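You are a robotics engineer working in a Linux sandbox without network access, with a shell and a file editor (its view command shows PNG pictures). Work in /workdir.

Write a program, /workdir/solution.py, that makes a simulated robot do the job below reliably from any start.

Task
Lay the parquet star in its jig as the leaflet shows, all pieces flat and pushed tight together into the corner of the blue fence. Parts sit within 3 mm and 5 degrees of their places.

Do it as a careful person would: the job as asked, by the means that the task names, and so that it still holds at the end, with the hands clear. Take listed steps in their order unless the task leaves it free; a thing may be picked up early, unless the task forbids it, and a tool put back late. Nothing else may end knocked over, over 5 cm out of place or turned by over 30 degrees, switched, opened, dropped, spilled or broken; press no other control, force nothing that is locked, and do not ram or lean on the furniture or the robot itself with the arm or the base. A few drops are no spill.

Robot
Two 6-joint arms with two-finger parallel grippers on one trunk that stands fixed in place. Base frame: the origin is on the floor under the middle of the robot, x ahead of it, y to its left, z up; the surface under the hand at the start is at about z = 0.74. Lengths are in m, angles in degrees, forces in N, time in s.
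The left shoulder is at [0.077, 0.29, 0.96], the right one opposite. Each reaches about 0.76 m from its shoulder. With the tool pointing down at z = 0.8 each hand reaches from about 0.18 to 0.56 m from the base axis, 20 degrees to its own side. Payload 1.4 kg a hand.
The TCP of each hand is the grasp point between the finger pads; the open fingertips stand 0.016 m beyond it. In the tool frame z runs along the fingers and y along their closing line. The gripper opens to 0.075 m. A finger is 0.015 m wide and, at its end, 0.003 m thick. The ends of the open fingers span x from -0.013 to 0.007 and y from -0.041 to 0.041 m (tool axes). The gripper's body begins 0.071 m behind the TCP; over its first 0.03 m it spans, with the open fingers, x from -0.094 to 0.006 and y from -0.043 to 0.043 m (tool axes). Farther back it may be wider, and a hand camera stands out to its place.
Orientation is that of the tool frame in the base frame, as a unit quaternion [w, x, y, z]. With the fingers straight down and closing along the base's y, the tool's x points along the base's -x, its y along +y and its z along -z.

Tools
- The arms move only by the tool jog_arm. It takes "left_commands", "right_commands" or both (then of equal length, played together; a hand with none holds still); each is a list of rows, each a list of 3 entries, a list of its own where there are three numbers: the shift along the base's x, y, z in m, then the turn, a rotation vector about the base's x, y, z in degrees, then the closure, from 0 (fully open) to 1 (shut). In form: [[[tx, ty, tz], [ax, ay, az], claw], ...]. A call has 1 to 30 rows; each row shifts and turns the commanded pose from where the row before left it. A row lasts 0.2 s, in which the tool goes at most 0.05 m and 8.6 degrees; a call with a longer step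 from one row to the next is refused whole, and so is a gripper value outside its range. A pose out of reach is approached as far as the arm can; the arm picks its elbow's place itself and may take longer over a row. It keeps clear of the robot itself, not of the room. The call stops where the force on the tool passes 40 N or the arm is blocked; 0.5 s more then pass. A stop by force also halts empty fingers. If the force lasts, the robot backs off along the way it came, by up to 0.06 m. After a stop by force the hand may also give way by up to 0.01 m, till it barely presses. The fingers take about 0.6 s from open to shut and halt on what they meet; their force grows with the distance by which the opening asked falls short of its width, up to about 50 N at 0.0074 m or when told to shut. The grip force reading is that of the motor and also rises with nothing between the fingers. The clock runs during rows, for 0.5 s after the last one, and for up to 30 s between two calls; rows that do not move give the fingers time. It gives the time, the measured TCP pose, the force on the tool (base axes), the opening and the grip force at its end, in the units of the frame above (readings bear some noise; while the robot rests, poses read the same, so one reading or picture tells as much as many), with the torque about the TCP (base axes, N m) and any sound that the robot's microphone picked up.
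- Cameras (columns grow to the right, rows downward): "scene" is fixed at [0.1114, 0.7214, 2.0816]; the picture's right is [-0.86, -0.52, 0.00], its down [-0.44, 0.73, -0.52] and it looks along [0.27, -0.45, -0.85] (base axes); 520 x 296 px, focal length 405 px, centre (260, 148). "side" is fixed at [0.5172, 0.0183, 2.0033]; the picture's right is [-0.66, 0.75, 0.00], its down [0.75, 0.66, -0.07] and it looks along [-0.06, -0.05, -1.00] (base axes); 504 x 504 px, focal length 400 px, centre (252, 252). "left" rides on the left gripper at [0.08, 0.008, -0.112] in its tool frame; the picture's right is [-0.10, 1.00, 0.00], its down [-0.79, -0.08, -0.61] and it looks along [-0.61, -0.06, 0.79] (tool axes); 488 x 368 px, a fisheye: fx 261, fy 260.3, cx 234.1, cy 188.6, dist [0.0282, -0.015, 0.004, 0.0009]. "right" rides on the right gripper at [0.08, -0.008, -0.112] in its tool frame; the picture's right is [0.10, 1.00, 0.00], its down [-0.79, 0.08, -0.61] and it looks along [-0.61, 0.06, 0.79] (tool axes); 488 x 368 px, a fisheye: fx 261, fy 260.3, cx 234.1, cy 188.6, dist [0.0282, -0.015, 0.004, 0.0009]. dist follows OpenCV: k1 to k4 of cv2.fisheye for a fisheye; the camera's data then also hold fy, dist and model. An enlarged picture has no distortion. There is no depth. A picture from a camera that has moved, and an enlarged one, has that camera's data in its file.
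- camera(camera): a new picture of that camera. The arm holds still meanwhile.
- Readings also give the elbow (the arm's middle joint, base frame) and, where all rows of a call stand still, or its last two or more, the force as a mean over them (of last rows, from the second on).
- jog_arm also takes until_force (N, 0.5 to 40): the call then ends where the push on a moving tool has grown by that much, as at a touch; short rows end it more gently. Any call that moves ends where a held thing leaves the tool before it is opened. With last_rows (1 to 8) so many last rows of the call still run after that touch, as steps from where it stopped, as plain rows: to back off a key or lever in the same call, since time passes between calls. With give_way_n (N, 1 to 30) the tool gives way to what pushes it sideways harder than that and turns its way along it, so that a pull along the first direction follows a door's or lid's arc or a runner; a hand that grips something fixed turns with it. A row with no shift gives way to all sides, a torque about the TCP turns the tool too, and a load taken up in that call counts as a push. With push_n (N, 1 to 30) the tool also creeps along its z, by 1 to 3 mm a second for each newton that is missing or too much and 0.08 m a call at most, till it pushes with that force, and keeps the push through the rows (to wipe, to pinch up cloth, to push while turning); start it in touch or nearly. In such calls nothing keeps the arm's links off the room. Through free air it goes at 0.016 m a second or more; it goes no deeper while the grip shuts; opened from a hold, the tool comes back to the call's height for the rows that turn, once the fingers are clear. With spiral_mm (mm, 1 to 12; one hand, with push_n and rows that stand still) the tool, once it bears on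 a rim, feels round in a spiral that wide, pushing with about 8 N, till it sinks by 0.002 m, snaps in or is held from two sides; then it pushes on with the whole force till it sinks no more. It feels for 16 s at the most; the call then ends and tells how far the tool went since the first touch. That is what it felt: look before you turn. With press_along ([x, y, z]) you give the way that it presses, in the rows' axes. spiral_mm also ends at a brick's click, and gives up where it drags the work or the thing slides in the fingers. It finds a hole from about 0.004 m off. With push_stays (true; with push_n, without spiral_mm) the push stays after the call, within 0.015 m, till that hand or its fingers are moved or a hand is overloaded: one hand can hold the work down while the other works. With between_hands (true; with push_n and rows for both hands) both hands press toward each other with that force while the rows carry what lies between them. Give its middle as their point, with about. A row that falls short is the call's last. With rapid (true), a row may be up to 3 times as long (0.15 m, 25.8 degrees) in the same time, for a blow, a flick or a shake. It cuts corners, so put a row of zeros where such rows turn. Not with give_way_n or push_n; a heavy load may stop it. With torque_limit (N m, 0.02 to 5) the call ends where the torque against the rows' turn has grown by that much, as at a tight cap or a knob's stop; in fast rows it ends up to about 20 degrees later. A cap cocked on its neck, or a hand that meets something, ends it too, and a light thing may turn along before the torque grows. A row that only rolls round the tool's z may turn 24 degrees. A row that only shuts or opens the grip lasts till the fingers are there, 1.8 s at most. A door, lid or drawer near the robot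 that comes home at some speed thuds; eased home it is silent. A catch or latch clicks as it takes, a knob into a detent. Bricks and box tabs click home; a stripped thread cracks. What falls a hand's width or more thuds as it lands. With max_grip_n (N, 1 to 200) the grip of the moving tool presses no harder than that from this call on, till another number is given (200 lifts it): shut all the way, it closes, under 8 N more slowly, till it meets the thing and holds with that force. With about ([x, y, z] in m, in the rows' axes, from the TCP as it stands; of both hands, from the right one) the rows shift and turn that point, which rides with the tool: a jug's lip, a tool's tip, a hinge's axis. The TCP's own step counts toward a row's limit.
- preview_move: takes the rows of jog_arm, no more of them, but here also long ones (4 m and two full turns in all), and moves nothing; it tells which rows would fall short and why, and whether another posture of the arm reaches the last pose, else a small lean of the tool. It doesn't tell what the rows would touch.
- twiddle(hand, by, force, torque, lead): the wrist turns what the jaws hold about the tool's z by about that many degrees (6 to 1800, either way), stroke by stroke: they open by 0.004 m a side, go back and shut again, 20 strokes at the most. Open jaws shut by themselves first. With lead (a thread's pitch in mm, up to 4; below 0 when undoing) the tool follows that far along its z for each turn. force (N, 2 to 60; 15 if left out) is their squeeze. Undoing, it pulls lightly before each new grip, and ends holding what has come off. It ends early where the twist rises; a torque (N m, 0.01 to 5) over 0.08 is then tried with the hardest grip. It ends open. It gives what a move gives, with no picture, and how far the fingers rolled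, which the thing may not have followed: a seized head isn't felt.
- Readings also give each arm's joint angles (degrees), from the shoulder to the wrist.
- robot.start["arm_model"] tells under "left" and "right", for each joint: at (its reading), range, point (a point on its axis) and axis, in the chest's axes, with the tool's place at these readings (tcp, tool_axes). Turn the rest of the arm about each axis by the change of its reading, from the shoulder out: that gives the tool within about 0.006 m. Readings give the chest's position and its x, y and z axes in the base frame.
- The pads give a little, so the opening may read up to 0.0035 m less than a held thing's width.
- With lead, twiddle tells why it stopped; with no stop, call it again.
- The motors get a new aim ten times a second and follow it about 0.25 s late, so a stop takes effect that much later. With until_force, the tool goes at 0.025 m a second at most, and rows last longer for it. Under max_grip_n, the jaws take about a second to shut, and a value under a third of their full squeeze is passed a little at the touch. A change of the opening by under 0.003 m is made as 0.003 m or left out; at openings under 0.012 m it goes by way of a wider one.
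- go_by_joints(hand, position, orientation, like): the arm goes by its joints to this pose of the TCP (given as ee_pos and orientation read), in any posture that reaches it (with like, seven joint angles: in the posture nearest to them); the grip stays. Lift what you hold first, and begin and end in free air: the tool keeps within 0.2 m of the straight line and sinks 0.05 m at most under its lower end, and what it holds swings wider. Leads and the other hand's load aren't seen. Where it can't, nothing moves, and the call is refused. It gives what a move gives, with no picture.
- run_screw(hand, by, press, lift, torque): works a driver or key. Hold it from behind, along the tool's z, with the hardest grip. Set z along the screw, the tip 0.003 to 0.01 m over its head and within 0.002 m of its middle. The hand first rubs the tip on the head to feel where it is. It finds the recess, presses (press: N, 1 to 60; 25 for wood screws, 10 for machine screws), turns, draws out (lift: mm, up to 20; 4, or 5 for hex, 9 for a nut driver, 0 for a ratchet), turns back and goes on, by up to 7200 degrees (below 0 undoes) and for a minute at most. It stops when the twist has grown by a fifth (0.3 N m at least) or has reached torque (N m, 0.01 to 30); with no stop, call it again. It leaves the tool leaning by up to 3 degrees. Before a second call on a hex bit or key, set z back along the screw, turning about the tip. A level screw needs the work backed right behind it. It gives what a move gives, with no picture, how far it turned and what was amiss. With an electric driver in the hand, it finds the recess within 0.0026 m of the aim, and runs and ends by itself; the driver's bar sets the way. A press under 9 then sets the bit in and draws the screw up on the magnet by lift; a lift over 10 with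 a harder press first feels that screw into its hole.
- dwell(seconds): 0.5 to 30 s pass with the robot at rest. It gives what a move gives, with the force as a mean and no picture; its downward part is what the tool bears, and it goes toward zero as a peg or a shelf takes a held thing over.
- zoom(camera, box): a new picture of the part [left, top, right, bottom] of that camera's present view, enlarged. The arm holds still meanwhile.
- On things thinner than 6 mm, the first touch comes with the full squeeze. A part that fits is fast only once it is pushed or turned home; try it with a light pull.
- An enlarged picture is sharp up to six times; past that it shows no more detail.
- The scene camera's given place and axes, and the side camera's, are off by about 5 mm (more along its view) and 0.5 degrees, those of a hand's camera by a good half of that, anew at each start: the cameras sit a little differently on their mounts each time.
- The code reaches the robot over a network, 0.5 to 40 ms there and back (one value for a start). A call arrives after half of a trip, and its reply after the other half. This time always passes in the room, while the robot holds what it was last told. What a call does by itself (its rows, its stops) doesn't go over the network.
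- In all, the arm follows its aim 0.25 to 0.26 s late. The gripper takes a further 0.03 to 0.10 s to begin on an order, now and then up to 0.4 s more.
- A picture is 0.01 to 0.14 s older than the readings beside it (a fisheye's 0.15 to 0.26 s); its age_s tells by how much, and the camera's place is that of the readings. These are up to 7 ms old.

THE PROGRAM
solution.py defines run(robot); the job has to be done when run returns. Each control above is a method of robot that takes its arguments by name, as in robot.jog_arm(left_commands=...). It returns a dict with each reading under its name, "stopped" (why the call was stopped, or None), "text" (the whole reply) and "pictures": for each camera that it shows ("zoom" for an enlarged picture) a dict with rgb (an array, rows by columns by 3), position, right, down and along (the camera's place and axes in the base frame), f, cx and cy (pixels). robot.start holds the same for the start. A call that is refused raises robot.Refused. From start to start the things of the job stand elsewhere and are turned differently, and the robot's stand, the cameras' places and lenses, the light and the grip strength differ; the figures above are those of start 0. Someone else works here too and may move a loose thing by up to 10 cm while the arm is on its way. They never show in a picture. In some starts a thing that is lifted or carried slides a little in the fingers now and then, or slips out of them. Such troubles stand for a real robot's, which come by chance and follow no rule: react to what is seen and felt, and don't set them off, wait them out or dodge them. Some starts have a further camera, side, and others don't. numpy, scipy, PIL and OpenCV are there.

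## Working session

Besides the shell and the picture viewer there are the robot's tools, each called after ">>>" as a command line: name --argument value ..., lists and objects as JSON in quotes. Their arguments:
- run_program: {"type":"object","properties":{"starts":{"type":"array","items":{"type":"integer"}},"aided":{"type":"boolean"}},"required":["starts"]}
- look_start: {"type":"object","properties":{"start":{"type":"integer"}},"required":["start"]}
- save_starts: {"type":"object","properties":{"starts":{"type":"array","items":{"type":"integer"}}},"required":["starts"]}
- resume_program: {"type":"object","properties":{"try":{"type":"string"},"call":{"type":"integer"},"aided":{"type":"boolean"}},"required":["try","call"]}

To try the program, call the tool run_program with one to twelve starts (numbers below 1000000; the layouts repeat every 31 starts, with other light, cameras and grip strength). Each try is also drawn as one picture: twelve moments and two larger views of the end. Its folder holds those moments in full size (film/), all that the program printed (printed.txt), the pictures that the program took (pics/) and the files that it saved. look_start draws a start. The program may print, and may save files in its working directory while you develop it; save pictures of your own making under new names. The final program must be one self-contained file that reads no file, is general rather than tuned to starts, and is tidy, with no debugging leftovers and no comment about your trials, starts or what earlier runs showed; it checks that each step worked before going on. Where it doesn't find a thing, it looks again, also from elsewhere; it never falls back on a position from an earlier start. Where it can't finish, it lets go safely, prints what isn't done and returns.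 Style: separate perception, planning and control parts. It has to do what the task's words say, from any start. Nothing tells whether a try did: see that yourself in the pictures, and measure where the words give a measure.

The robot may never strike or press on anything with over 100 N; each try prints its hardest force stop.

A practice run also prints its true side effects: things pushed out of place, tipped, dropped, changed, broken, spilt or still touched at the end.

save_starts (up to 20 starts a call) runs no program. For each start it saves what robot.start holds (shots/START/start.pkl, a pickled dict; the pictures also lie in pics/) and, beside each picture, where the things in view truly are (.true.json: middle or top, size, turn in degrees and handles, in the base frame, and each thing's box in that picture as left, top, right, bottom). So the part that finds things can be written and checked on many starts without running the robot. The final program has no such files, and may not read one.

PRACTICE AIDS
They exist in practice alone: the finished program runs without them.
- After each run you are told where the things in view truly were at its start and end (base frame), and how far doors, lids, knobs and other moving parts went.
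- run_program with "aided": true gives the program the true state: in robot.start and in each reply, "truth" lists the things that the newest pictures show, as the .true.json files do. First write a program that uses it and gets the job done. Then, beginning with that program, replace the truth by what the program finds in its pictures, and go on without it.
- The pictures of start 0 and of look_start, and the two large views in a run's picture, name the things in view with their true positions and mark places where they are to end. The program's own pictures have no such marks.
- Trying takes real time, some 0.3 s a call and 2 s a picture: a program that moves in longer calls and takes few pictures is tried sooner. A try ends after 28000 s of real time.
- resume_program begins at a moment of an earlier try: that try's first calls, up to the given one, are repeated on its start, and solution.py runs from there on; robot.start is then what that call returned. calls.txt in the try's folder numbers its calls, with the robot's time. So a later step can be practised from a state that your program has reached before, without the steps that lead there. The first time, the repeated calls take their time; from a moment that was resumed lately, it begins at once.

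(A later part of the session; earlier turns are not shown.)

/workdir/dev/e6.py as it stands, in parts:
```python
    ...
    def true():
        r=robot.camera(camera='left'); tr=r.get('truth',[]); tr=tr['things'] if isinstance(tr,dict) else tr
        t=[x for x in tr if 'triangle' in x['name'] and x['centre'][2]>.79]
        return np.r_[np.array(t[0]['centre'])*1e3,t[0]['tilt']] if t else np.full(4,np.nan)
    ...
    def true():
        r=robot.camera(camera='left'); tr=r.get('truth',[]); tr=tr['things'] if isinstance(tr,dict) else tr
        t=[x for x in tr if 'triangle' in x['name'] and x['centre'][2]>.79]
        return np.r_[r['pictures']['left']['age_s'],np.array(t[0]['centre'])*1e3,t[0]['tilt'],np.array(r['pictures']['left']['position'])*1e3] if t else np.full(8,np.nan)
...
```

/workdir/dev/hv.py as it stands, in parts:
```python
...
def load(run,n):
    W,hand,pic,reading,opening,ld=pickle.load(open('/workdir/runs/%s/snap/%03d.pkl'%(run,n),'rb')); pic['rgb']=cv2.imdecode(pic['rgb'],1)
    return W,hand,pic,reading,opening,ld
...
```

View /tmp/a.png

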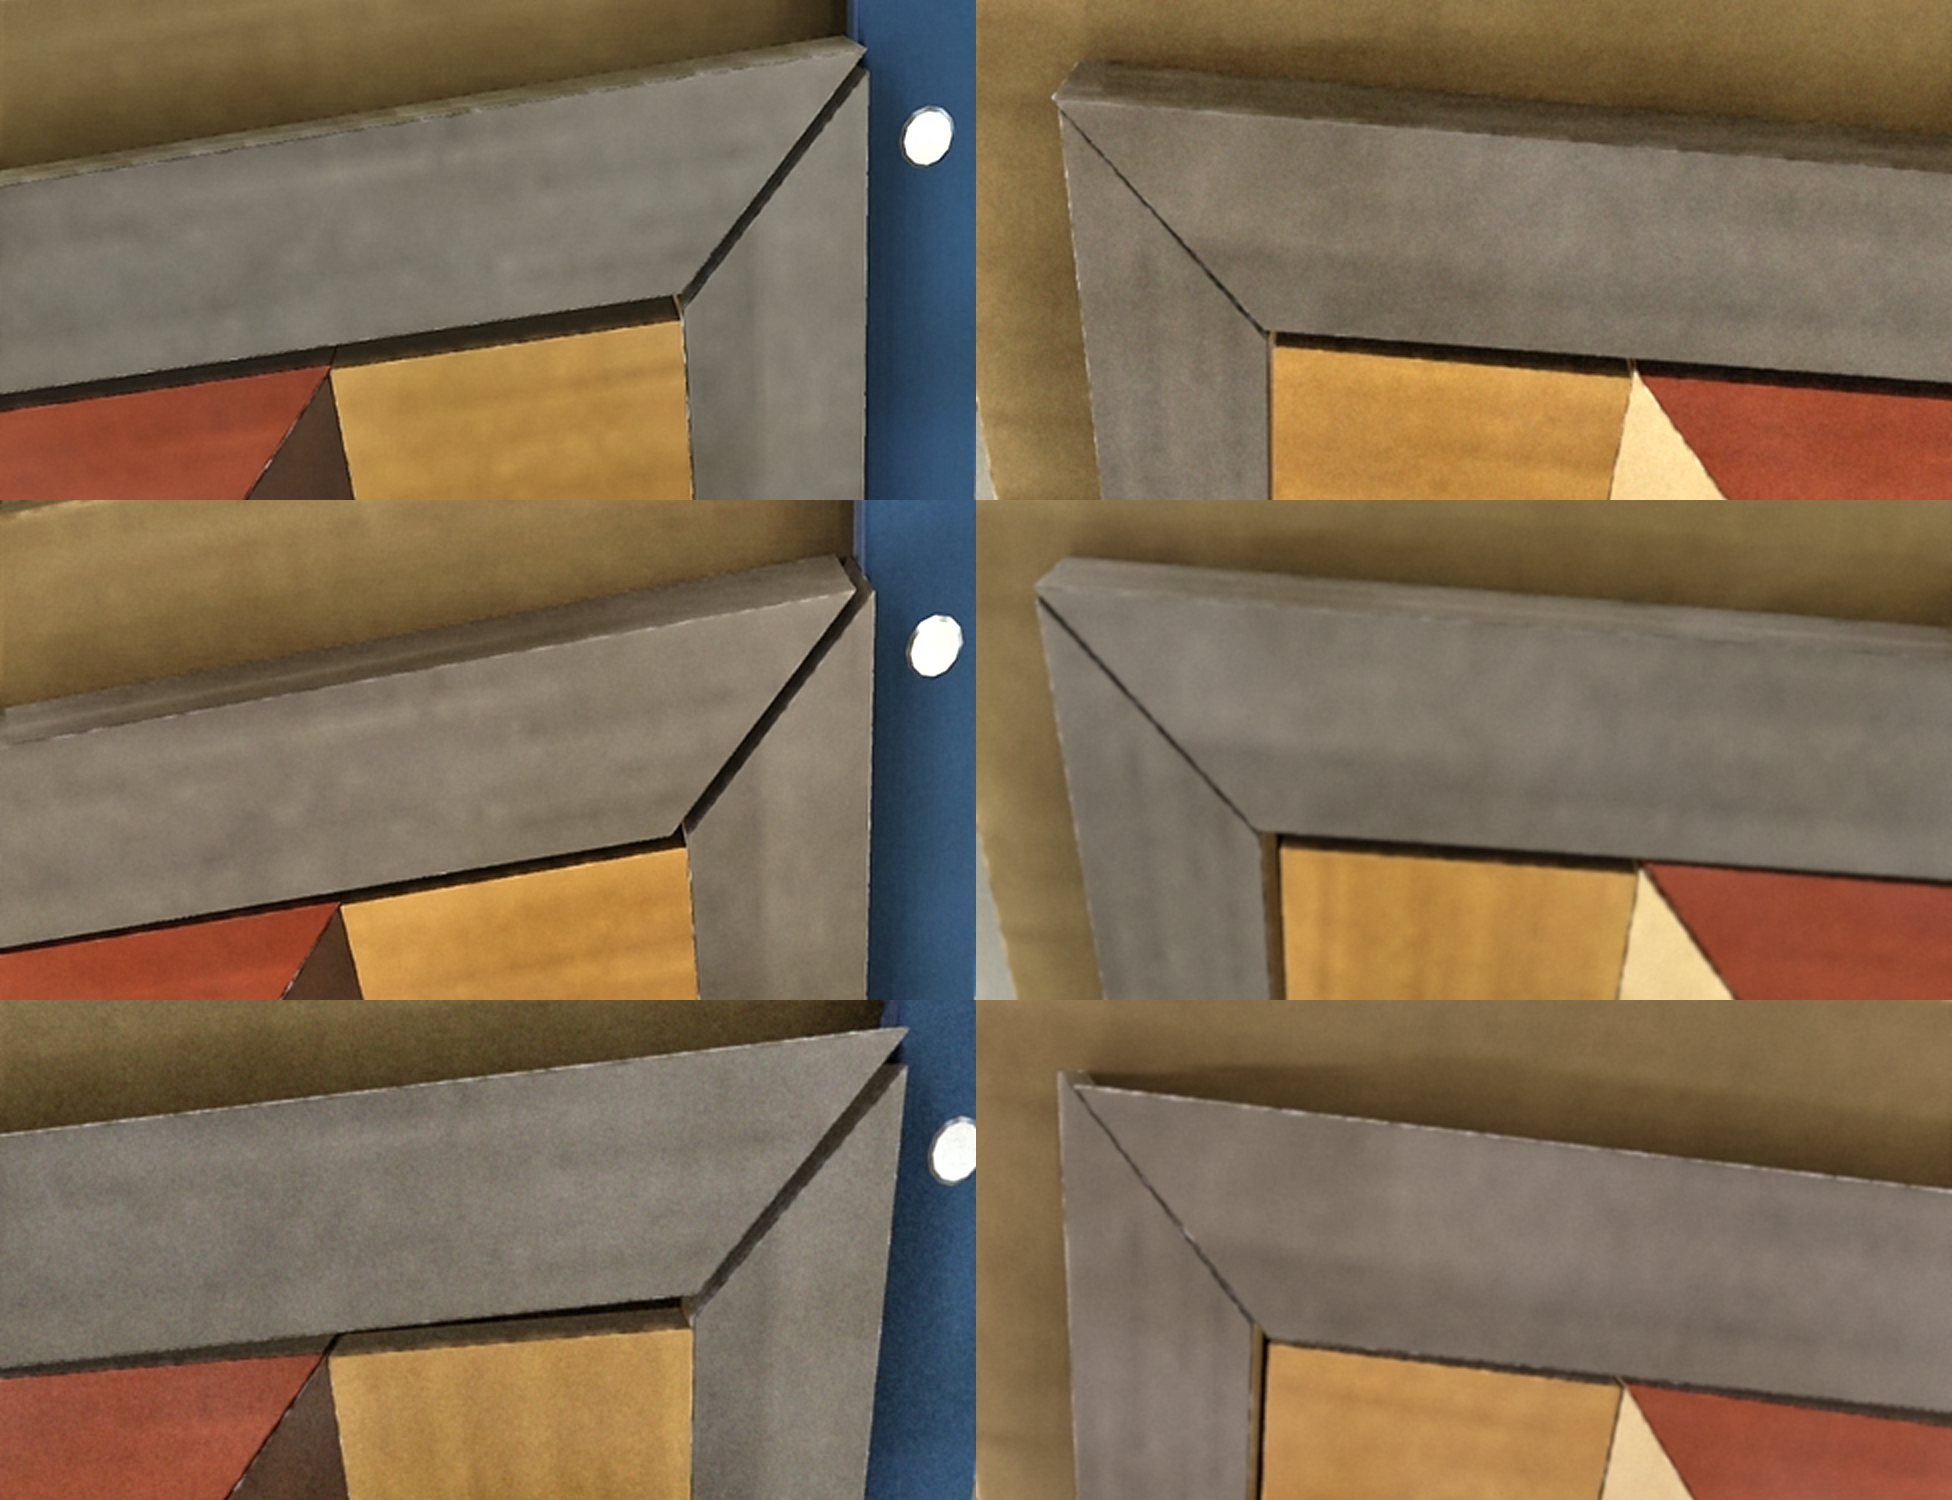

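```bash
cd /workdir; sed -n 1,200p src/a_geometry.py | grep -n -i -E "BORDER|PANEL|SIDE|FENCE|def misfit|SLOTS|leeway|EDGE" | head -50; grep -n -A14 "def misfit" src/*.py; cat runs/069_start311/pics/1017_zoom.json; grep -c zoom runs/069_start3*/calls.txt; tail -60 runs/069_start311/calls.txt | awk '{printf "%s ", $0; if(NR%6==0) print ""}'
```

```text
32:SIDE = 55 * MM
33:SLANT = SIDE / np.sqrt(2)
34:BORDER = 28 * MM
35:FIELD = 2 * SIDE + 2 * SLANT
36:PANEL = FIELD + 2 * BORDER
39:FENCE_WIDTH = 19 * MM
40:FENCE_HEIGHT = 10 * MM
143:    """Outward normals of an anticlockwise polygon; side i runs from corner i to the next."""
144:    sides = np.roll(polygon, -1, -2) - polygon
145:    return sides[..., ::-1] * (1, -1) / length(sides)[..., None]
148:def outside(points, polygon):
149:    """How far points lie outside a convex polygon's farthest side line; negative inside."""
169:        close = outside(middles, other) < gaps + sizes
src/f_plan.py:513:def misfit(shape, poses, target):
src/f_plan.py-514-    """About how far a piece's corners are from where they belong."""
src/f_plan.py-515-    twist = wrap(poses[..., 2] - target[2], shape.period)
src/f_plan.py-516-    return np.hypot(length(poses[..., :2] - target[:2]), 0.7 * shape.radius * twist)
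src/f_plan.py-517-
src/f_plan.py-518-
src/f_plan.py-519-def plan_seating(world, targets, rng, hands=tuple(HANDS)):
src/f_plan.py-520-    """The push that brings pieces nearest to their targets, given as (pose, tolerance) in the room."""
src/f_plan.py-521-    on_board = [piece for piece in world.pieces if piece.present and piece.level == BOARD]
src/f_plan.py-522-    pieces = list(targets) + [piece for piece in on_board if piece not in targets]
src/f_plan.py-523-
src/f_plan.py-524-    def cost(poses):
src/f_plan.py-525-        return sum(np.hypot(misfit(piece.shape, poses[:, :, i], target), tolerance) / MM
src/f_plan.py-526-                   for i, (piece, (target, tolerance)) in enumerate(targets.items()))
src/f_plan.py-527-
{"position": [0.3438, 0.1261, 0.9734], "right": [0.0791, 0.9963, -0.0345], "down": [0.7806, -0.0404, 0.6237], "along": [0.6201, -0.0763, -0.7809], "f": 598.0, "cx": 259.5, "cy": 531.8, "age_s": 0.161}runs/069_start300/calls.txt:25
runs/069_start301/calls.txt:25
runs/069_start302/calls.txt:15
runs/069_start303/calls.txt:19
runs/069_start304/calls.txt:23
runs/069_start305/calls.txt:15
runs/069_start306/calls.txt:41
runs/069_start307/calls.txt:24
runs/069_start308/calls.txt:25
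runs/069_start309/calls.txt:13
runs/069_start310/calls.txt:31
runs/069_start311/calls.txt:47
897 2476.9 s jog_arm 898 2476.9 s camera 899 2477.3 s zoom 900 2481.0 s jog_arm 901 2481.0 s camera 902 2481.6 s zoom 
903 2488.2 s jog_arm 904 2494.8 s jog_arm 905 2497.3 s jog_arm 906 2497.3 s camera 907 2497.8 s zoom 908 2504.7 s jog_arm 
909 2507.2 s jog_arm 910 2513.5 s jog_arm 911 2513.5 s camera 912 2514.0 s zoom 913 2520.6 s jog_arm 914 2527.2 s jog_arm 
915 2530.3 s jog_arm 916 2530.3 s camera 917 2530.8 s zoom 918 2538.3 s jog_arm 919 2540.1 s jog_arm 920 2541.2 s jog_arm 
921 2542.7 s jog_arm 922 2543.8 s jog_arm 923 2550.3 s jog_arm 924 2551.0 s jog_arm 925 2551.0 s camera 926 2551.6 s zoom 
927 2554.4 s jog_arm 928 2554.4 s camera 929 2555.0 s zoom 930 2563.0 s jog_arm 931 2565.7 s jog_arm 932 2572.2 s jog_arm 
933 2573.1 s jog_arm 934 2573.1 s camera 935 2573.6 s zoom 936 2577.3 s jog_arm 937 2577.4 s camera 938 2577.9 s zoom 
939 2584.5 s jog_arm 940 2591.1 s jog_arm 941 2593.6 s jog_arm 942 2593.6 s camera 943 2594.1 s zoom 944 2600.9 s jog_arm 
945 2603.5 s jog_arm 946 2609.8 s jog_arm 947 2609.8 s camera 948 2610.3 s zoom 949 2616.8 s jog_arm 950 2623.4 s jog_arm 
951 2626.5 s jog_arm 952 2626.5 s camera 953 2626.9 s zoom 954 2628.7 s dwell 955 2635.4 s jog_arm 956 2638.6 s jog_arm 
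```

```bash
cd /workdir; cat src/a_geometry.py | sed -n 90,220p; grep -n "DONE\|final\|ERR" runs/068_start2*/log.txt | tail -20; tail -15 runs/068_start247/log.txt
```

```text
def flat_pose(frames):
    yaw = np.arctan2(frames[..., 1, 0], frames[..., 0, 0])
    return np.concatenate([frames[..., :2, 3], yaw[..., None]], -1)


def wrap(angle, period=2 * np.pi):
    return (angle + period / 2) % period - period / 2


def direction(angle):
    return np.stack([np.cos(angle), np.sin(angle)], -1)


def bearing(vector):
    return np.arctan2(vector[..., 1], vector[..., 0])


def length(vector):
    return np.sqrt((vector * vector).sum(-1))


def cross(a, b):
    return a[..., 0] * b[..., 1] - a[..., 1] * b[..., 0]


def rotated(points, angle):
    cos, sin = np.cos(angle), np.sin(angle)
    x, y = points[..., 0], points[..., 1]
    return np.stack([cos * x - sin * y, sin * x + cos * y], -1)


def placed(points, pose):
    """Plane points of a thing's own frame, seen from the frame in which it lies at pose."""
    pose = np.asarray(pose, float)
    return rotated(points, pose[..., None, 2]) + pose[..., None, :2]


def compose(outer, inner):
    inner = np.asarray(inner, float)
    return np.concatenate([rotated(inner[..., :2], outer[2]) + outer[:2], inner[..., 2:] + outer[2]], -1)


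def relative(outer, pose):
    pose = np.asarray(pose, float)
    return np.concatenate([rotated(pose[..., :2] - outer[:2], -outer[2]), pose[..., 2:] - outer[2]], -1)


def box(x0, x1, y0, y1):
    return np.array([(x0, y0), (x1, y0), (x1, y1), (x0, y1)], float)


def normals(polygon):
    """Outward normals of an anticlockwise polygon; side i runs from corner i to the next."""
    sides = np.roll(polygon, -1, -2) - polygon
    return sides[..., ::-1] * (1, -1) / length(sides)[..., None]


def outside(points, polygon):
    """How far points lie outside a convex polygon's farthest side line; negative inside."""
    across = normals(polygon)
    return (points @ across.T - (across * polygon).sum(1)).max(-1)


def gap(a, b):
    """The widest gap between convex polygons along one of their normals; negative on overlap."""
    def one_way(p, q):
        across = normals(p)
        return ((q @ across.swapaxes(-1, -2)).min(-2) - (across * p).sum(-1)).max(-1)
    return np.maximum(one_way(a, b), one_way(b, a))


def least_gap(polygons, others, far=40 * MM):
    """For each quadrilateral its gap to the nearest of the others, up to `far`."""
    flat = polygons.reshape(-1, 4, 2)
    middles = flat.mean(1)
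    sizes = length(flat - middles[:, None]).max(1)
    gaps = np.full(len(flat), far)
    for other in others:
        close = outside(middles, other) < gaps + sizes
        gaps[close] = np.minimum(gaps[close], gap(flat[close], other))
    return gaps.reshape(polygons.shape[:-2])


def inset(polygon, by):
    after = normals(polygon)
    before = np.roll(after, 1, 0)
    return polygon - by * (after + before) / (1 + (after * before).sum(1))[:, None]


def along(path, step):
    """Evenly spread points on a polyline, with their tangents and the lengths of their legs."""
    points, tangents, legs = [], [], []
    for start, end in zip(path, path[1:]):
        leg = length(end - start)
        count = max(int(leg > MM), round(leg / step))
        points += list(start + np.outer((np.arange(count) + 0.5) / count, end - start))
        tangents += [(end - start) / leg] * count
        legs += [leg] * count
    return np.array(points), np.array(tangents), np.array(legs)


def closed(polygon):
    return np.vstack([polygon, polygon[:1]])


def raised(points, z):
    return np.concatenate([points, np.broadcast_to(z, points.shape[:-1])[..., None]], -1)


def prism_planes(polygon, low, high):
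    """The six planes (normal, -offset) that bound a prism over a quadrilateral."""
    across = normals(polygon)
    walls = np.c_[across, np.zeros(4), -(across * polygon).sum(1)]
    return np.vstack([walls, (0, 0, 1, -high), (0, 0, -1, low)])


class Shape:
    """A rigid thing made of prisms. The last ones, all equally high, show its colour on top.

    A colour is (brightness, red against green, yellow against blue) in logarithms, with the
    table as zero.
    """

    def __init__(self, name, prisms, colour, period, step=4 * MM):
        self.name, self.colour, self.period = name, np.array(colour, np.float32), period
        self.outline, _, self.height = prisms[-1]
        self.corners = np.vstack([raised(self.outline, z) for z in prisms[-1][1:]])
        self.planes = np.array([prism_planes(*prism) for prism in prisms])
        self.radius = max(length(polygon).max() for polygon, _, _ in prisms)
        self.area = cross(self.outline, np.roll(self.outline, -1, 0)).sum() / 2
runs/068_start247/log.txt:42: 153 CARRY right r14 (561,-408,88) (561,-409,747 h-92 t24 r0) open 46 -> (-151,-26,-180) final cost 2.9
runs/068_start247/log.txt:60: 189 CARRY left s7 (349,509,58) (350,508,747 h-32 t24 r0) open 73 -> (-64,-70,90) final cost 1.5
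runs/068_start247/log.txt:75: 215 CARRY left t5 (556,526,-150) (562,522,748 h30 t35 r0) open 57 -> (-56,-130,90) final cost 1.9
runs/068_start247/log.txt:92: 246 CARRY right t13 (491,-504,89) (484,-505,747 h-91 t24 r0) open 57 -> (-133,-56,-180) final cost 1.3
runs/068_start247/log.txt:109: 278 CARRY left m0 (425,238,120) (426,238,747 h-37 t24 r0) open 57 -> (-98,-111,-158) final cost 2.1
runs/068_start247/log.txt:134: 322 CARRY left w6 (370,388,102) (371,387,747 h-55 t24 r0) open 57 -> (-117,-80,67) final cost 3.0
runs/068_start247/log.txt:162: 387 CARRY left m8 (299,224,93) (298,225,746 h-65 t12 r0) open 57 -> (-152,-83,113) final cost 1.5
runs/068_start247/log.txt:178: 423 CARRY right w16 (409,-486,101) (409,-487,747 h-57 t24 r0) open 57 -> (-83,-155,157) final cost 1.5
runs/068_start247/log.txt:196: 471 CARRY right s10 (556,-203,2) (557,-203,747 h2 t24 r0) open 73 -> (-64,-202,0) final cost 1.5
runs/068_start247/log.txt:212: 509 CARRY right s17 (416,-184,38) (415,-183,746 h-52 t12 r0) open 73 -> (-202,-64,-180) final cost 1.4
runs/068_start247/log.txt:233: 553 CARRY left w9 (294,384,97) (294,385,746 h-61 t12 r0) open 57 -> (-171,-117,157) final cost 1.3
runs/068_start247/log.txt:254: 593 CARRY right m15 (364,-319,3) (363,-320,746 h26 t12 r0) open 57 -> (-114,-177,-68) final cost 1.5
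runs/068_start247/log.txt:269: 630 CARRY right m19 (285,-423,95) (285,-422,746 h-62 t12 r0) open 57 -> (-177,-149,-158) final cost 1.2
runs/068_start247/log.txt:284: 660 CARRY right w18 (297,-206,107) (296,-207,746 h85 t12 r0) open 57 -> (-149,-192,67) final cost 2.2
runs/068_start247/log.txt:319: 759 CARRY left s4 (682,293,34) (674,288,749 h34 t45 r0) open 66 -> (-202,-199,-90) final cost 3.6
runs/068_start247/log.txt:334: 797 CARRY left t1 (465,370,5) (467,376,748 h5 t35 r0) open 57 -> (-121,-231,0) final cost 2.8
runs/068_start247/log.txt:369: 883 CARRY left t12 (355,212,55) (349,215,746 h55 t12 r0) open 57 -> (-231,-121,-90) final cost 2.2
runs/068_start247/log.txt:393: 946 CARRY left r3 (579,305,-72) (580,303,748 h-72 t35 r0) open 46 -> (-133,-244,0) final cost 2.0
runs/068_start247/log.txt:423:1022 CARRY right r11 (588,-291,-72) (589,-293,744 h108 t0 r0) open 46 -> (-253,-130,-90) final cost 2.6
runs/068_start247/log.txt:515:1275 DONE {'carry': 21, 'push': 37, 'fetch': 5} cpu 168
1243       pic 174 l tip [ 1.51  0.99 -0.54] seen 16 0.88 J0.75 
1244       pic 175 l tip [-0.03 -0.13 -0.44] seen 16 0.89 J0.57 
1246       unpropped r11 0.81
1250       pic 176 l tip [-0.1   0.14  0.79] seen 15 0.89 J0.78 
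1251       pic 177 l tip [ 0.48  0.16 -0.19] seen 10 0.91 J0.68 
1259       pic 178 r tip [ 0.07 -0.29 -0.48] seen 14 0.87 J0.82 r14 moved 4
1260       pic 179 r tip [ 0.11 -0.29  0.02] seen 9 0.94  
1266       pic 180 l tip [-0.07 -0.01  0.14] seen 20 0.88 J0.76 
1267       pic 181 l tip [-0.13 -0.1   0.24] seen 8 0.93  
1274       pic 182 r tip [-0.11  0.29  0.47] seen 20 0.87 J0.75 
1275       pic 183 r tip [-0.43 -0.14  0.22] seen 9 0.92  
1275 REVIEW 
1275 ===== D
1275 DONE {'carry': 21, 'push': 37, 'fetch': 5} cpu 168
1275 A(0.1,-1.0,0.0) B(-0.0,-0.0,-0.0) S1(0.1,-0.2,-0.1) T1(0.0,-0.2,-0.3) T2(0.2,-0.2,-0.1) D1(0.2,-0.1,-0.3) D2(0.1,-0.2,-0.1) D4(0.1,0.1,0.1) D3(0.2,-0.0,-0.3) S2(-0.1,-0.6,-0.3) S3(-0.8,0.0,0.0) D6(0.2,0.1,0.0) D5(0.1,0.2,-0.3) D8(0.3,0.2,-0.3) D7(0.2,0.3,-0.3) S4(0.2,-0.3,-0.3) T3(0.1,0.3,-0.3) T4(-0.3,-0.3,-0.8) C(-0.5,-0.5,-0.1) D(-0.3,-0.0,-0.0)
```

```bash
cd /workdir; cat > /tmp/meas.py <<'E'
import json,numpy as np
# points read off the enlargement: square's inner end of its outer side, square's corner, strip's inner corner, strip's tip
P={300:(0,(889,[(331,369),(680,320),(676,295),(866,50)]),(894,[(1634,372),(1276,346),(1269,331),(1056,97)])),
   305:(500,(773,[(340,905),(686,847),(675,833),(853,592)]),(778,[(1638,869),(1281,849),(1262,831),(1039,593)])),
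   311:(1000,(1017,[(331,1355),(690,1327),(682,1297),(907,1027)]),(1022,[(1620,1384),(1269,1345),(1265,1339),(1076,1086)]))}
for s,(oy,*views) in P.items():
    out=[]
    for k,(n,pts) in enumerate(views):
        c=json.load(open(f'runs/069_start{s}/pics/{n}_zoom.json'))
        p=(np.array(pts,float)-(976*k,oy)+(0,60))/2
        d=np.array(c['along'])+np.outer((p[:,0]-c['cx'])/c['f'],c['right'])+np.outer((p[:,1]-c['cy'])/c['f'],c['down'])
        w=(np.array(c['position'])+d*((0.770-c['position'][2])/d[:,2])[:,None])[:,:2]*1000
        u=w[1]-w[0]; L=np.hypot(*u); u/=L; v=np.array([-u[1],u[0]]); v*=-np.sign(v[0])
        q=(w-w[1])@np.array([v,u]).T*54.6/L
        out.append(q[2]); print(s,'fence end' if k==0 else 'free end','inner corner (out, along)',q[2].round(1),'tip',q[3].round(1),'side read',round(L,1))
    print('   middle: gap to field %.1f mm, turn %.2f deg'%((out[0][0]+out[1][0])/2,np.degrees((out[0][0]-out[1][0])/186)))
E
python /tmp/meas.py; sed -n 25,75p src/a_geometry.py; sed -n 220,300p src/a_geometry.py
```

```text
300 fence end inner corner (out, along) [ 3.7 -0.4] tip [31.7 27.6] side read 53.2
300 free end inner corner (out, along) [2.1 1. ] tip [29.5 28.9] side read 53.7
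   middle: gap to field 2.9 mm, turn 0.49 deg
305 fence end inner corner (out, along) [ 2.3 -1.4] tip [29. 25.] side read 56.1
305 free end inner corner (out, along) [2.3 2.7] tip [29.6 30.7] side read 54.6
   middle: gap to field 2.3 mm, turn -0.01 deg
311 fence end inner corner (out, along) [ 4.  -1.2] tip [32.8 27.8] side read 54.4
311 free end inner corner (out, along) [0.7 0.6] tip [28.4 27.1] side read 54.4
   middle: gap to field 2.4 mm, turn 1.00 deg

MM = 1e-3
DEG = np.pi / 180

TABLE = 0.74
BOARD = TABLE + 12 * MM
THICKNESS = 19 * MM
SIDE = 55 * MM
SLANT = SIDE / np.sqrt(2)
BORDER = 28 * MM
FIELD = 2 * SIDE + 2 * SLANT
PANEL = FIELD + 2 * BORDER
PLAY = 0.2 * MM
BOARD_REACH = 265 * MM
FENCE_WIDTH = 19 * MM
FENCE_HEIGHT = 10 * MM
BOARD_COLOUR = np.array([-0.38, 0.34, 0.7])


def turn(axis, angle):
    """Rotation matrices about a coordinate axis, for one angle or an array of them."""
    angle = np.asarray(angle, float)
    i, j = (axis + 1) % 3, (axis + 2) % 3
    out = np.zeros(angle.shape + (3, 3))
    out[..., axis, axis] = 1
    out[..., i, i] = out[..., j, j] = np.cos(angle)
    out[..., j, i] = np.sin(angle)
    out[..., i, j] = -out[..., j, i]
    return out


def frame(position=(0, 0, 0), rotation=np.eye(3)):
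    position, rotation = np.asarray(position, float), np.asarray(rotation, float)
    out = np.zeros(np.broadcast_shapes(position.shape[:-1], rotation.shape[:-2]) + (4, 4))
    out[..., :3, :3], out[..., :3, 3], out[..., 3, 3] = rotation, position, 1
    return out


def inverse(frames):
    back = frames[..., :3, :3].swapaxes(-1, -2)
    return frame(-(back @ frames[..., :3, 3:])[..., 0], back)


def apply(frames, points):
    return points @ frames[..., :3, :3].swapaxes(-1, -2) + frames[..., None, :3, 3]


def nudge(twist):
    """The frames that are shifted by the first three numbers and turned a little by the others."""
    return frame(twist[..., :3], turn(0, twist[..., 3]) @ turn(1, twist[..., 4]) @ turn(2, twist[..., 5]))

        self.area = cross(self.outline, np.roll(self.outline, -1, 0)).sum() / 2
        edges = [along(raised(closed(polygon), z), step) for polygon, *heights in prisms for z in heights]
        self.edge_points, self.edge_tangents, legs = map(np.concatenate, zip(*edges))
        self.edge_weights = (2 + legs / (60 * MM)) * step / legs
        tops = [polygon for polygon, _, high in prisms if high == self.height]
        rims = [along(closed(polygon), 2 * step) for polygon in tops]
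        self.rim, tangents, legs = map(np.concatenate, zip(*rims))
        self.rim_bearings, self.rim_weights = bearing(tangents) + np.pi / 2, 1 + 80 * MM / legs
        core = np.vstack([along(closed(inset(polygon, 4 * MM)), 3 * step)[0] for polygon in tops])
        self.core = core[np.min([outside(core, polygon) for polygon in tops], 0) < -3.9 * MM]


def piece_shape(name, corners, colour, period, step=4 * MM):
    return Shape(name, [(inset(np.array(corners), PLAY), 0, THICKNESS)], colour, period, step)


LONG, SHORT = SIDE * direction(np.pi / 8)
RHOMB = [(LONG, 0), (0, SHORT), (-LONG, 0), (0, -SHORT)]
MAPLE = piece_shape("maple diamond", RHOMB, (0.0, 0.25, 0.52), np.pi)
WALNUT = piece_shape("walnut diamond", RHOMB, (-1.03, 0.59, 0.54), np.pi)
SQUARE = piece_shape("oak square", box(-SIDE / 2, SIDE / 2, -SIDE / 2, SIDE / 2), (-0.36, 0.6, 1.12), np.pi / 2)
APEX = 2 * SLANT / 3 - PLAY
TRIANGLE = piece_shape("cherry triangle", [(-SLANT, -SLANT / 3), (SLANT, -SLANT / 3), (PLAY, APEX), (-PLAY, APEX)],
                       (-0.76, 1.5, 1.09), 2 * np.pi)
STRIP = piece_shape("ash strip", [(-PANEL / 2, -BORDER / 2), (PANEL / 2, -BORDER / 2), (FIELD / 2, BORDER / 2),
                                  (-FIELD / 2, BORDER / 2)], (-0.52, 0.13, 0.13), 2 * np.pi, 6 * MM)
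PIECE_SHAPES = (MAPLE, WALNUT, SQUARE, TRIANGLE, STRIP)
PIECES_PER_SHAPE = 4
HALF_TURN = np.array([0, 0, np.pi])

# The jig's frame has its origin in the fence's inner corner; the board lies toward -x and -y.
BOARD_OUTLINE = box(-BOARD_REACH, FENCE_WIDTH, -BOARD_REACH, FENCE_WIDTH)
FENCES = (box(0, FENCE_WIDTH, -BOARD_REACH, FENCE_WIDTH), box(-BOARD_REACH, 0, 0, FENCE_WIDTH))
JIG = Shape("jig", [(BOARD_OUTLINE, 0, BOARD - TABLE)]
            + [(fence, BOARD - TABLE, BOARD - TABLE + FENCE_HEIGHT) for fence in FENCES],
            (-0.75, -0.8, -0.97), 2 * np.pi, 8 * MM)

# The leaflet leans away from the robot; its frame is at the middle of its lower edge.
LEAFLET_WIDTH, LEAFLET_HEIGHT, LEAFLET_SLOPE = 0.42, 0.297, 60 * DEG


class Slot:
    """A piece's place in the pattern, given by its bearing from the star's middle.

    Pushed tight, the field loses the play between its pieces, and the border closes at its mitres.
    """

    def __init__(self, shape, degrees, leeway=0.0):
        angle = degrees * DEG
        distance, yaw = {STRIP: ((FIELD + BORDER) / 2, angle + np.pi / 2),
                         TRIANGLE: (FIELD / 2 - SLANT / 3, angle + np.pi / 2),
                         SQUARE: ((FIELD - SIDE) / np.sqrt(2), 0)}.get(shape, (LONG, angle))
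        scale = np.ptp(STRIP.outline[:, 0]) / PANEL if shape is STRIP else 1 - PLAY / BORDER
        self.shape, self.leeway = shape, leeway
        self.pose = np.r_[(distance * direction(angle) - PANEL / 2) * scale, yaw]


# The leaflet's order. The left triangle is left a little out until the two diamonds after it are
# in, since the second of them slides in between it and the first.
SLOTS = [Slot(STRIP, 0), Slot(STRIP, 90),
         Slot(SQUARE, 45), Slot(TRIANGLE, 0), Slot(TRIANGLE, 90, leeway=12 * MM),
         Slot(MAPLE, 22.5), Slot(WALNUT, 67.5),
         Slot(MAPLE, 112.5), Slot(WALNUT, -22.5),
         Slot(SQUARE, -45), Slot(SQUARE, 135),
         Slot(WALNUT, 157.5), Slot(MAPLE, -67.5),
         Slot(MAPLE, -157.5), Slot(WALNUT, -112.5),
         Slot(SQUARE, -135), Slot(TRIANGLE, -90), Slot(TRIANGLE, 180),
         Slot(STRIP, -90), Slot(STRIP, 180)]
```

```bash
cd /workdir; ls start0/pics shots | head -30; python - <<'E'
import json,glob
f=sorted(glob.glob('shots/*/**/*.true.json',recursive=True))[0]; print(f)
d=json.load(open(f)); print(type(d), len(d)); print(json.dumps(d)[:900])
E
```

```text
shots:
0
1
10
11
12
13
14
15
16
17
18
19
2
20
21
22
23
24
25
26
27
28
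29
3
30
4
5
6
7
shots/0/pics/000_left.true.json
<class 'dict'> 2
{"time_s": 0.0, "things": [{"name": "maple diamond", "centre": [0.348, 0.192, 0.749], "size": [0.101, 0.042, 0.019], "yaw": -89.0, "tilt": 0, "foot_top_z": [0.74, 0.759], "box": [246, 81, 325, 118]}, {"name": "walnut diamond", "centre": [0.294, -0.284, 0.749], "size": [0.101, 0.042, 0.019], "yaw": -91.0, "tilt": 0, "foot_top_z": [0.74, 0.759], "box": [-23, 102, 16, 137]}, {"name": "maple diamond", "centre": [0.3, -0.109, 0.749], "size": [0.101, 0.042, 0.019], "yaw": -67.0, "tilt": 0, "foot_top_z": [0.74, 0.759], "box": [47, 77, 91, 120]}, {"name": "walnut diamond", "centre": [0.452, -0.273, 0.749], "size": [0.101, 0.042, 0.019], "yaw": -81.0, "tilt": 0, "foot_top_z": [0.74, 0.759], "box": [22, 177, 54, 199]}, {"name": "maple diamond", "centre": [0.326, -0.421, 0.749], "size": [0.101, 0.042, 0.019], "yaw": -84.0, "tilt": 0, "foot_top_z": [0.74, 0.759], "box": [-43, 134, -19, 160]}, {"name
```

View /workdir/runs/069_start309/film.png

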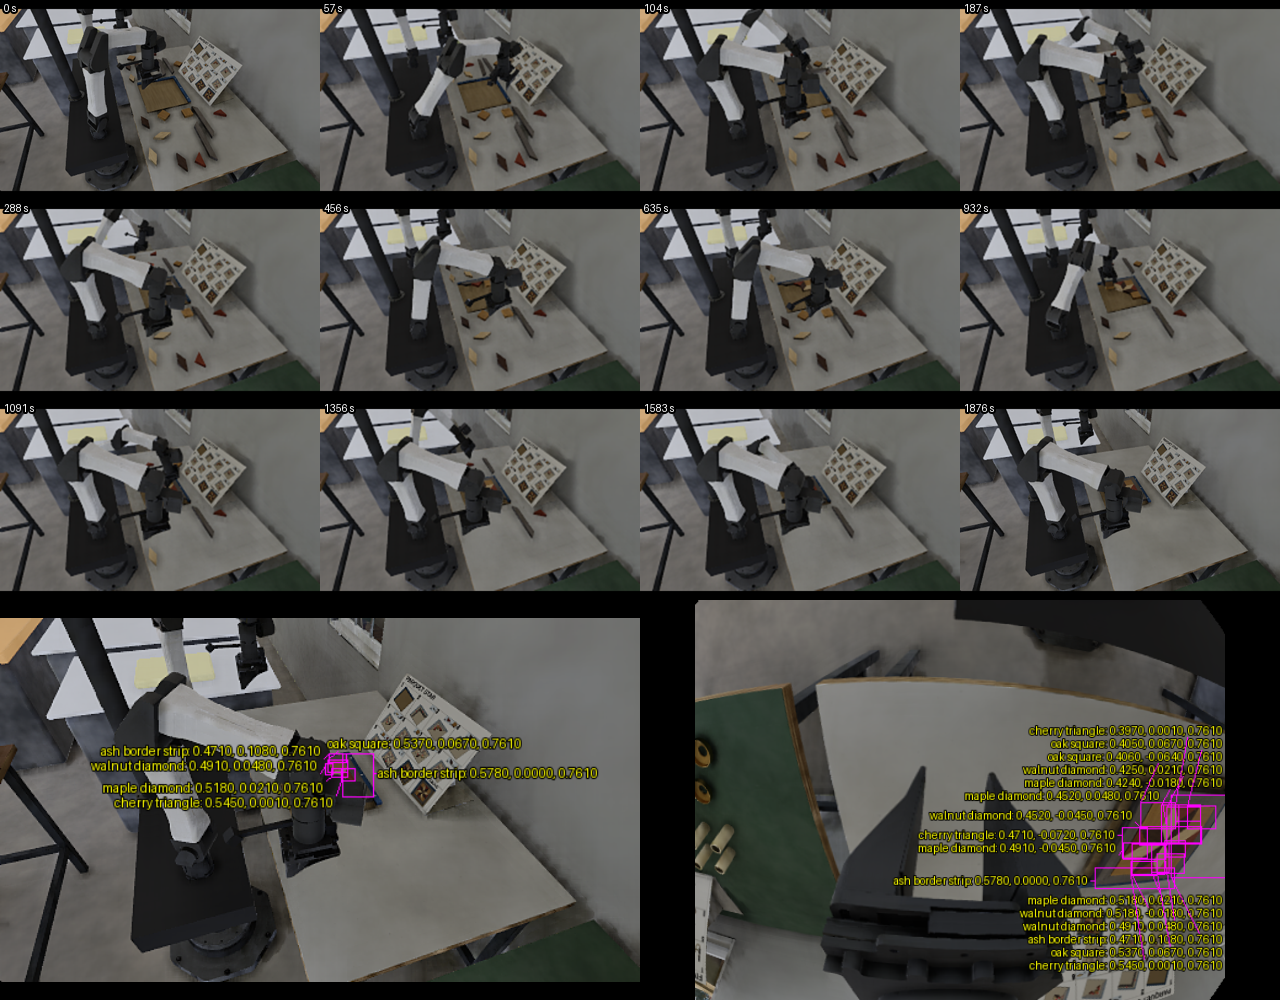

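```bash
cd /workdir; cat src/g_control.py | sed -n 1,420p
```

```text
from f_plan import *

# ======================================================================================
# Control: moving an arm, gripping, putting down and pushing
# ======================================================================================

ROWS_PER_CALL = 30
# The most that a row may shift, turn and straighten the arm. If a nearly straight arm bends fast,
# its fingertips stray far from their readings.
ROW_LIMITS = np.array([49 * MM, 8.5, 0.05])
# A tool that stops short by a little is sent on by as much; one that stays this far up rests on something.
SLIGHT_LAG, MOST_MADE_UP, BLOCKED = 3 * MM, 4 * MM, 6 * MM
SMALLEST_ZOOM = 100
AIMING_HEIGHT = 60 * MM


class Arm:
    """Moves one arm so that its tool truly follows postures, as far as the world knows its errors."""

    def __init__(self, robot, world, hand):
        self.robot, self.world, self.hand = robot, world, hand
        self.take(robot.start)
        self.aim, self.asked, self.load = self.reading, self.opening, None
        self.posture, self.aim_known = self.present_posture(), True

    def take(self, reply):
        self.reading, self.opening = read_tool(reply, self.hand), reply[self.hand + "_gripper_width"]

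    @property
    def tool(self):
        return self.world.tool(self.hand, self.reading)

    @property
    def lag(self):
        """How far the fingertips are from where they were sent."""
        return fingertips(self.tool) - self.posture[:3]

    def present_posture(self):
        return upright_posture(self.tool)

    def play(self, postures, rest=1):
        """Sends the tool through postures, a row each, and tells whether it got to the end."""
        closure, rows = float(np.clip(1 - self.asked / MAX_OPENING, 0, 1)), []
        if len(postures):
            self.posture = postures[-1]
            for aim in forward(self.hand, within_limits(self.world.joints_for(self.hand, tool_frame(postures)))):
                shift, spin = aim[:3, 3] - self.aim[:3, 3], rotation_vector(aim[:3, :3] @ self.aim[:3, :3].T) / DEG
                bending = abs(straightness(self.hand, aim) - straightness(self.hand, self.aim))
                parts = 1 + int(max((length(shift), length(spin), bending) / ROW_LIMITS))
                rows += [[(shift / parts).tolist(), (spin / parts).tolist(), closure]] * parts
                self.aim = aim
        rows += [[[0, 0, 0], [0, 0, 0], closure]] * rest
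        for first in range(0, len(rows), ROWS_PER_CALL):
            reply = self.robot.jog_arm(**{self.hand + "_commands": rows[first:first + ROWS_PER_CALL]})
            self.take(reply)
            if reply["stopped"]:
                self.recover()
                return False
        return True

    def recover(self):
        """After a stop the robot aims at where the tool has come to rest."""
        self.take(self.robot.dwell(seconds=1))
        self.aim, self.posture, self.aim_known = self.reading, self.present_posture(), False

    def straight(self, goal, stride=9 * MM, rest=1):
        return self.play(line(self.posture, goal, stride), rest)

    def travel(self, goal, opening=None):
        """Rises clear of the pieces and goes to a posture in free air."""
        top = cruising(self.posture, self.load)
        rise = line(self.posture, top, 12 * MM) if top[2] > self.posture[2] + MM else np.zeros((0, 6))
        if opening is not None and abs(opening - self.asked) > MM:
            if len(rise) and not self.play(rise, 0):
                return False
            rise, self.asked = rise[:0], opening
        if not self.play(np.vstack([rise, route(self.world, self.hand, top, goal, self.load)]), 2):
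            return False
        astray = length(self.reading[:3, 3] - self.aim[:3, 3])
        if astray > (9 * MM if self.aim_known else 3 * MM):
            self.aim = self.reading
            self.straight(self.posture, rest=2)
        self.aim_known = True
        return True

    def lower(self, goal):
        """Comes down to a posture and tells whether nothing was in the way.

        Empty fingers have to get there closely, so what the joints' friction holds them back by is made up for.
        """
        free, highest = self.straight(goal), goal[2] + BLOCKED
        if free and not self.load and length(self.lag) > SLIGHT_LAG and self.lag[2] < BLOCKED + MOST_MADE_UP / 2:
            free, highest = self.straight(shifted(goal, -np.clip(self.lag, -MOST_MADE_UP, MOST_MADE_UP))), highest - MM
        free = free and fingertips(self.tool)[2] < highest
        if not free:
            self.world.mishaps.append(goal)
        return free

    def set_opening(self, opening):
        self.asked = opening
        self.play([])

    def look(self, calibrate=False):
        view = View(self.robot.camera(camera=self.hand)["pictures"][self.hand])
        if calibrate:
            self.world.calibrate_mount(self.hand, view, self.opening)
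        self.world.observe(self.hand, view, self.reading, self.opening, self.load)
        return view

    def enlarge(self, view, points):
        """Looks again at the part of the present view that holds these points."""
        pixels = view.pixels(view.local(points))
        low = np.clip(pixels.min(0) - 10, 0, view.size - SMALLEST_ZOOM)
        high = np.clip(pixels.max(0) + 10, low + SMALLEST_ZOOM, view.size)
        reply = self.robot.zoom(camera=self.hand, box=np.r_[low, high].astype(int).tolist())
        enlarged = View(reply["pictures"]["zoom"])
        self.world.observe(self.hand, enlarged, self.reading, self.opening)
        return enlarged

    def grip(self, piece):
        """Shuts the fingers and tells whether they met anything; their opening shows which way up a strip is."""
        self.set_opening(0)
        met = self.opening > THICKNESS / 2
        if met and piece.shape is STRIP:
            piece.on_edge = bool(self.opening < (THICKNESS + BORDER) / 2 - MM)
        return met

    def holds(self, shape):
        return -5 * MM < self.opening - GRIP_WIDTH[shape] < 2.5 * MM

    def take_aim(self, plan, height=0.0):
        """Looks from above where a plan begins, and gives its posture for where the piece then seems to lie."""
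        planned_at = plan.piece.pose
        if not self.travel(shifted(cruising(plan.posture), (0, 0, height)), plan.opening):
            return None
        self.look()
        return shifted(plan.posture, (plan.piece.pose - planned_at)[:2])

    def pick(self, plan):
        """Grips a piece; if that fails, the fingers are open again.

        A triangle shoots away unless its apex meets the narrow pad, so the hand takes aim at it first.
        """
        at = plan.posture
        if plan.piece.shape is TRIANGLE:
            at = self.take_aim(plan, AIMING_HEIGHT * max(np.sin(at[4]), 0))
        if at is None or not (self.travel(cruising(at), plan.opening) and self.lower(at)):
            return False
        planned = tool_frame(at)
        slip = (inverse(self.tool) @ planned)[:3, 3] * (1, 0, 1)
        if not (self.grip(plan.piece) and self.holds(plan.piece.shape)):
            self.world.mishaps.append(at)
            self.set_opening(plan.opening)
            return False
        self.load = Load(plan.piece, frame(slip) @ inverse(planned) @ plan.piece.frame, at)
        plan.piece.present, plan.piece.in_hand = False, True
        return True

    def put_down(self, goal):
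        """Lowers the load to a pose in the jig's frame, and tells whether it got there."""
        def there():
            pose = compose(self.world.jig.pose, goal)
            return holding(self.load, pose, self.world.level_at(pose[:2]))

        for _ in range(2):
            if not (self.travel(cruising(there(), self.load)) and self.holds(self.load.piece.shape)):
                return False
            self.look()
            if length(there()[:2] - self.posture[:2]) > 1.5 * MM:
                self.straight(cruising(there(), self.load))
            if self.lower(shifted(there(), (0, 0, -MM))):
                return True
        return False

    def put_back(self):
        """Returns the load, if it is still there, to where it was taken."""
        if self.holds(self.load.piece.shape):
            self.travel(cruising(self.load.origin, self.load))
            self.lower(self.load.origin)
        if not self.holds(self.load.piece.shape):
            self.load.piece.on_edge = None
        self.let_go(2 * UNSURE)

    def let_go(self, spread):
        """Opens the fingers a little and notes that the load lies under them."""
        load, self.load = self.load, None
        self.world.put_by(self.hand, load.piece, flat_pose(self.tool @ load.grasp), spread)
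        load.piece.sightings, load.piece.seen_to = 2, []
        self.set_opening(GRIP_WIDTH[load.piece.shape] + 2 * RELEASE)

    def push(self, plan):
        """Makes a push and draws back from the piece; tells whether the fingers got down to it."""
        if not (self.travel(cruising(plan.posture), plan.opening) and self.lower(plan.posture)):
            return False
        way = plan.stroke / max(length(plan.stroke), MM)
        if self.straight(shifted(plan.posture, plan.stroke), 6 * MM):
            back = min(4 * MM - min(self.lag[:2] @ way, 0), length(plan.stroke))
            self.straight(shifted(self.posture, -back * way), rest=0)
        return True

    def drag(self, plan):
        """Draws a piece along by its top; the arm's give sets the force."""
        touch = self.take_aim(plan)
        if touch is None:
            return False
        self.world.mishaps.append(plan.posture)
        depth = np.interp(length(touch[:2] - shoulder(self.hand)[:2]), (0.4, 0.7), (5 * MM, 15 * MM))
        if not (self.straight(cruising(touch)) and self.straight(shifted(touch, (0, 0, -depth)))):
            return False
        return self.straight(shifted(self.posture, plan.stroke), 6 * MM)

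    def rake(self, plan):
        """Like a push, but the fingers come from higher up and go back there."""
        if self.travel(shifted(plan.posture, RISE), 0) and self.lower(plan.posture):
            self.straight(shifted(plan.posture, plan.stroke), 6 * MM)
            self.world.mishaps.append(plan.posture)
        self.straight(shifted(self.posture, RISE))

    def rescue(self, plan, piece, stray):
        """Lifts a stray piece and lets it down elsewhere; gives the frame at which it was left."""
        at = stray.frame
        if self.travel(shifted(plan.posture, RISE), plan.opening) and self.lower(plan.posture):
            self.world.mishaps.append(plan.posture)
            if self.grip(piece) and bool(piece.on_edge) == plan.rolls:
                self.load = Load(piece, inverse(self.tool) @ at, plan.posture)
                at = self.set_down(plan)
            else:
                self.set_opening(plan.opening)
        self.straight(shifted(self.posture, RISE))
        return at

    def set_down(self, plan):
        """Takes a rescued piece to its place and lets it go; gives its frame at that moment."""
        if self.straight(shifted(plan.posture, RISE / 2)) and self.travel(cruising(plan.goal, self.load)):
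            self.lower(plan.goal)
        at, self.load.piece.on_edge, self.load = self.tool @ self.load.grasp, None, None
        self.set_opening(BORDER if plan.rolls else plan.opening)
        if plan.rolls:
            self.straight(retreated(self.posture), 6 * MM)
        return at
```

```bash
cd /workdir/runs; for d in 068_* 069_*; do n=$(head -n -3 $d/calls.txt | grep -c dwell); l=""; [ -f $d/log.txt ] && l=$(grep STOPPED $d/log.txt | cut -c1-90 | tr '\n' '|'); echo "$d dwells $n at $(head -n -3 $d/calls.txt | grep dwell | awk '{printf "%s(%ss) ",$1,$2}') $l"; done; for d in 069_*; do tail -4 $d/calls.txt | awk '{printf "%s ", $4}'; echo; done | sort | uniq -c; cmp ../solution.py 069_start300/solution.py && echo same file
```

```text
068_start172 dwells 2 at 315(823.2s) 549(1454.1s)   510    STOPPED stopped in row 6 (right hand): the force on the tool passed its limit at 4| 907    STOPPED stopped in row 1 (right hand): the held thing left the tool; the commanded|
068_start199 dwells 0 at  
068_start200 dwells 0 at  
068_start203 dwells 0 at  
068_start208 dwells 0 at  
068_start217 dwells 1 at 334(895.8s)   542    STOPPED stopped in row 6 (right hand): the force on the tool passed its limit at 4|
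068_start218 dwells 1 at 61(170.1s)   141    STOPPED stopped in row 8 (right hand): the force on the tool passed its limit at 4|
068_start219 dwells 0 at  
068_start220 dwells 2 at 76(209.7s) 727(2051.5s)   176    STOPPED stopped in row 19 (left hand): the held thing left the tool; the commanded|1291    STOPPED stopped in row 7 (right hand): the held thing left the tool; the commanded|
068_start233 dwells 0 at  
068_start245 dwells 3 at 39(103.7s) 471(1245.9s) 612(1640.9s)    99    STOPPED stopped in row 20 (left hand): the held thing left the tool; the commanded| 774    STOPPED stopped in row 16 (left hand): the held thing left the tool; the commanded|1034    STOPPED stopped in row 6 (right hand): the held thing left the tool; the commanded|
068_start247 dwells 0 at  
069_start300 dwells 0 at  
069_start301 dwells 0 at  
069_start302 dwells 0 at  
069_start303 dwells 0 at  
069_start304 dwells 0 at  
069_start305 dwells 1 at 57(152.5s)  
069_start306 dwells 0 at  
069_start307 dwells 0 at  
069_start308 dwells 0 at  
069_start309 dwells 0 at  
069_start310 dwells 1 at 84(224.7s)  
069_start311 dwells 0 at  
      4 camera zoom dwell jog_arm 
      8 zoom dwell jog_arm jog_arm 
same file
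```

```bash
cd /workdir/runs; sed -n 48,68p 069_start305/calls.txt | tr '\n' ';'; echo; sed -n 74,96p 069_start310/calls.txt | tr '\n' ';'; echo; python - <<'E'
import glob,cv2,numpy as np
rows=[]
for d,n in (('069_start305',57),('069_start310',84)):
    calls=[l.split() for l in open(d+'/calls.txt') if l.split() and l.split()[0].isdigit()]
    k=sum(1 for c in calls if int(c[0])<n and c[-1] in('camera','zoom'))
    fs=sorted(glob.glob(d+'/pics/*.png'),key=lambda f:int(f.split('/')[-1].split('_')[0]))
    fs=[f for f in fs if not f.split('/')[-1].startswith('000')]
    print(d,k,len(fs),sum(1 for c in calls if c[-1] in('camera','zoom')),[f.split('/')[-1] for f in fs[k-2:k+4]])
    ims=[]
    for f in fs[k-1:k+3]:
        i=cv2.resize(cv2.imread(f),(488,368)); cv2.putText(i,d[4:]+' '+f.split('/')[-1],(5,20),0,.6,(0,255,255),2); ims.append(i)
    rows.append(np.hstack(ims))
cv2.imwrite('/tmp/a.png',np.vstack(rows))
E
```

```text
48 128.2 s jog_arm;49 134.8 s jog_arm;50 136.3 s jog_arm;51 136.3 s camera;52 143.4 s jog_arm;53 145.1 s jog_arm;54 146.8 s jog_arm;55 147.8 s jog_arm;56 151.0 s jog_arm;57 152.5 s dwell;58 153.4 s jog_arm;59 159.1 s jog_arm;60 159.1 s camera;61 165.8 s jog_arm;62 167.5 s jog_arm;63 168.4 s jog_arm;64 174.6 s jog_arm;65 174.6 s camera;66 176.1 s jog_arm;67 177.8 s jog_arm;68 178.8 s jog_arm;
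74 192.7 s zoom;75 200.6 s jog_arm;76 203.3 s jog_arm;77 209.9 s jog_arm;78 211.8 s jog_arm;79 211.8 s camera;80 217.8 s jog_arm;81 219.7 s jog_arm;82 221.1 s jog_arm;83 223.2 s jog_arm;84 224.7 s dwell;85 225.8 s jog_arm;86 230.3 s jog_arm;87 230.3 s camera;88 235.8 s jog_arm;89 235.8 s camera;90 240.8 s jog_arm;91 242.7 s jog_arm;92 244.1 s jog_arm;93 250.6 s jog_arm;94 253.3 s jog_arm;95 253.3 s camera;96 255.2 s jog_arm;
069_start305 18 163 163 ['062_left.png', '069_left.png', '080_left.png', '087_left.png', '093_left.png', '101_left.png']
069_start310 27 193 193 ['097_zoom.png', '104_right.png', '114_right.png', '116_right.png', '123_right.png', '128_right.png']
```

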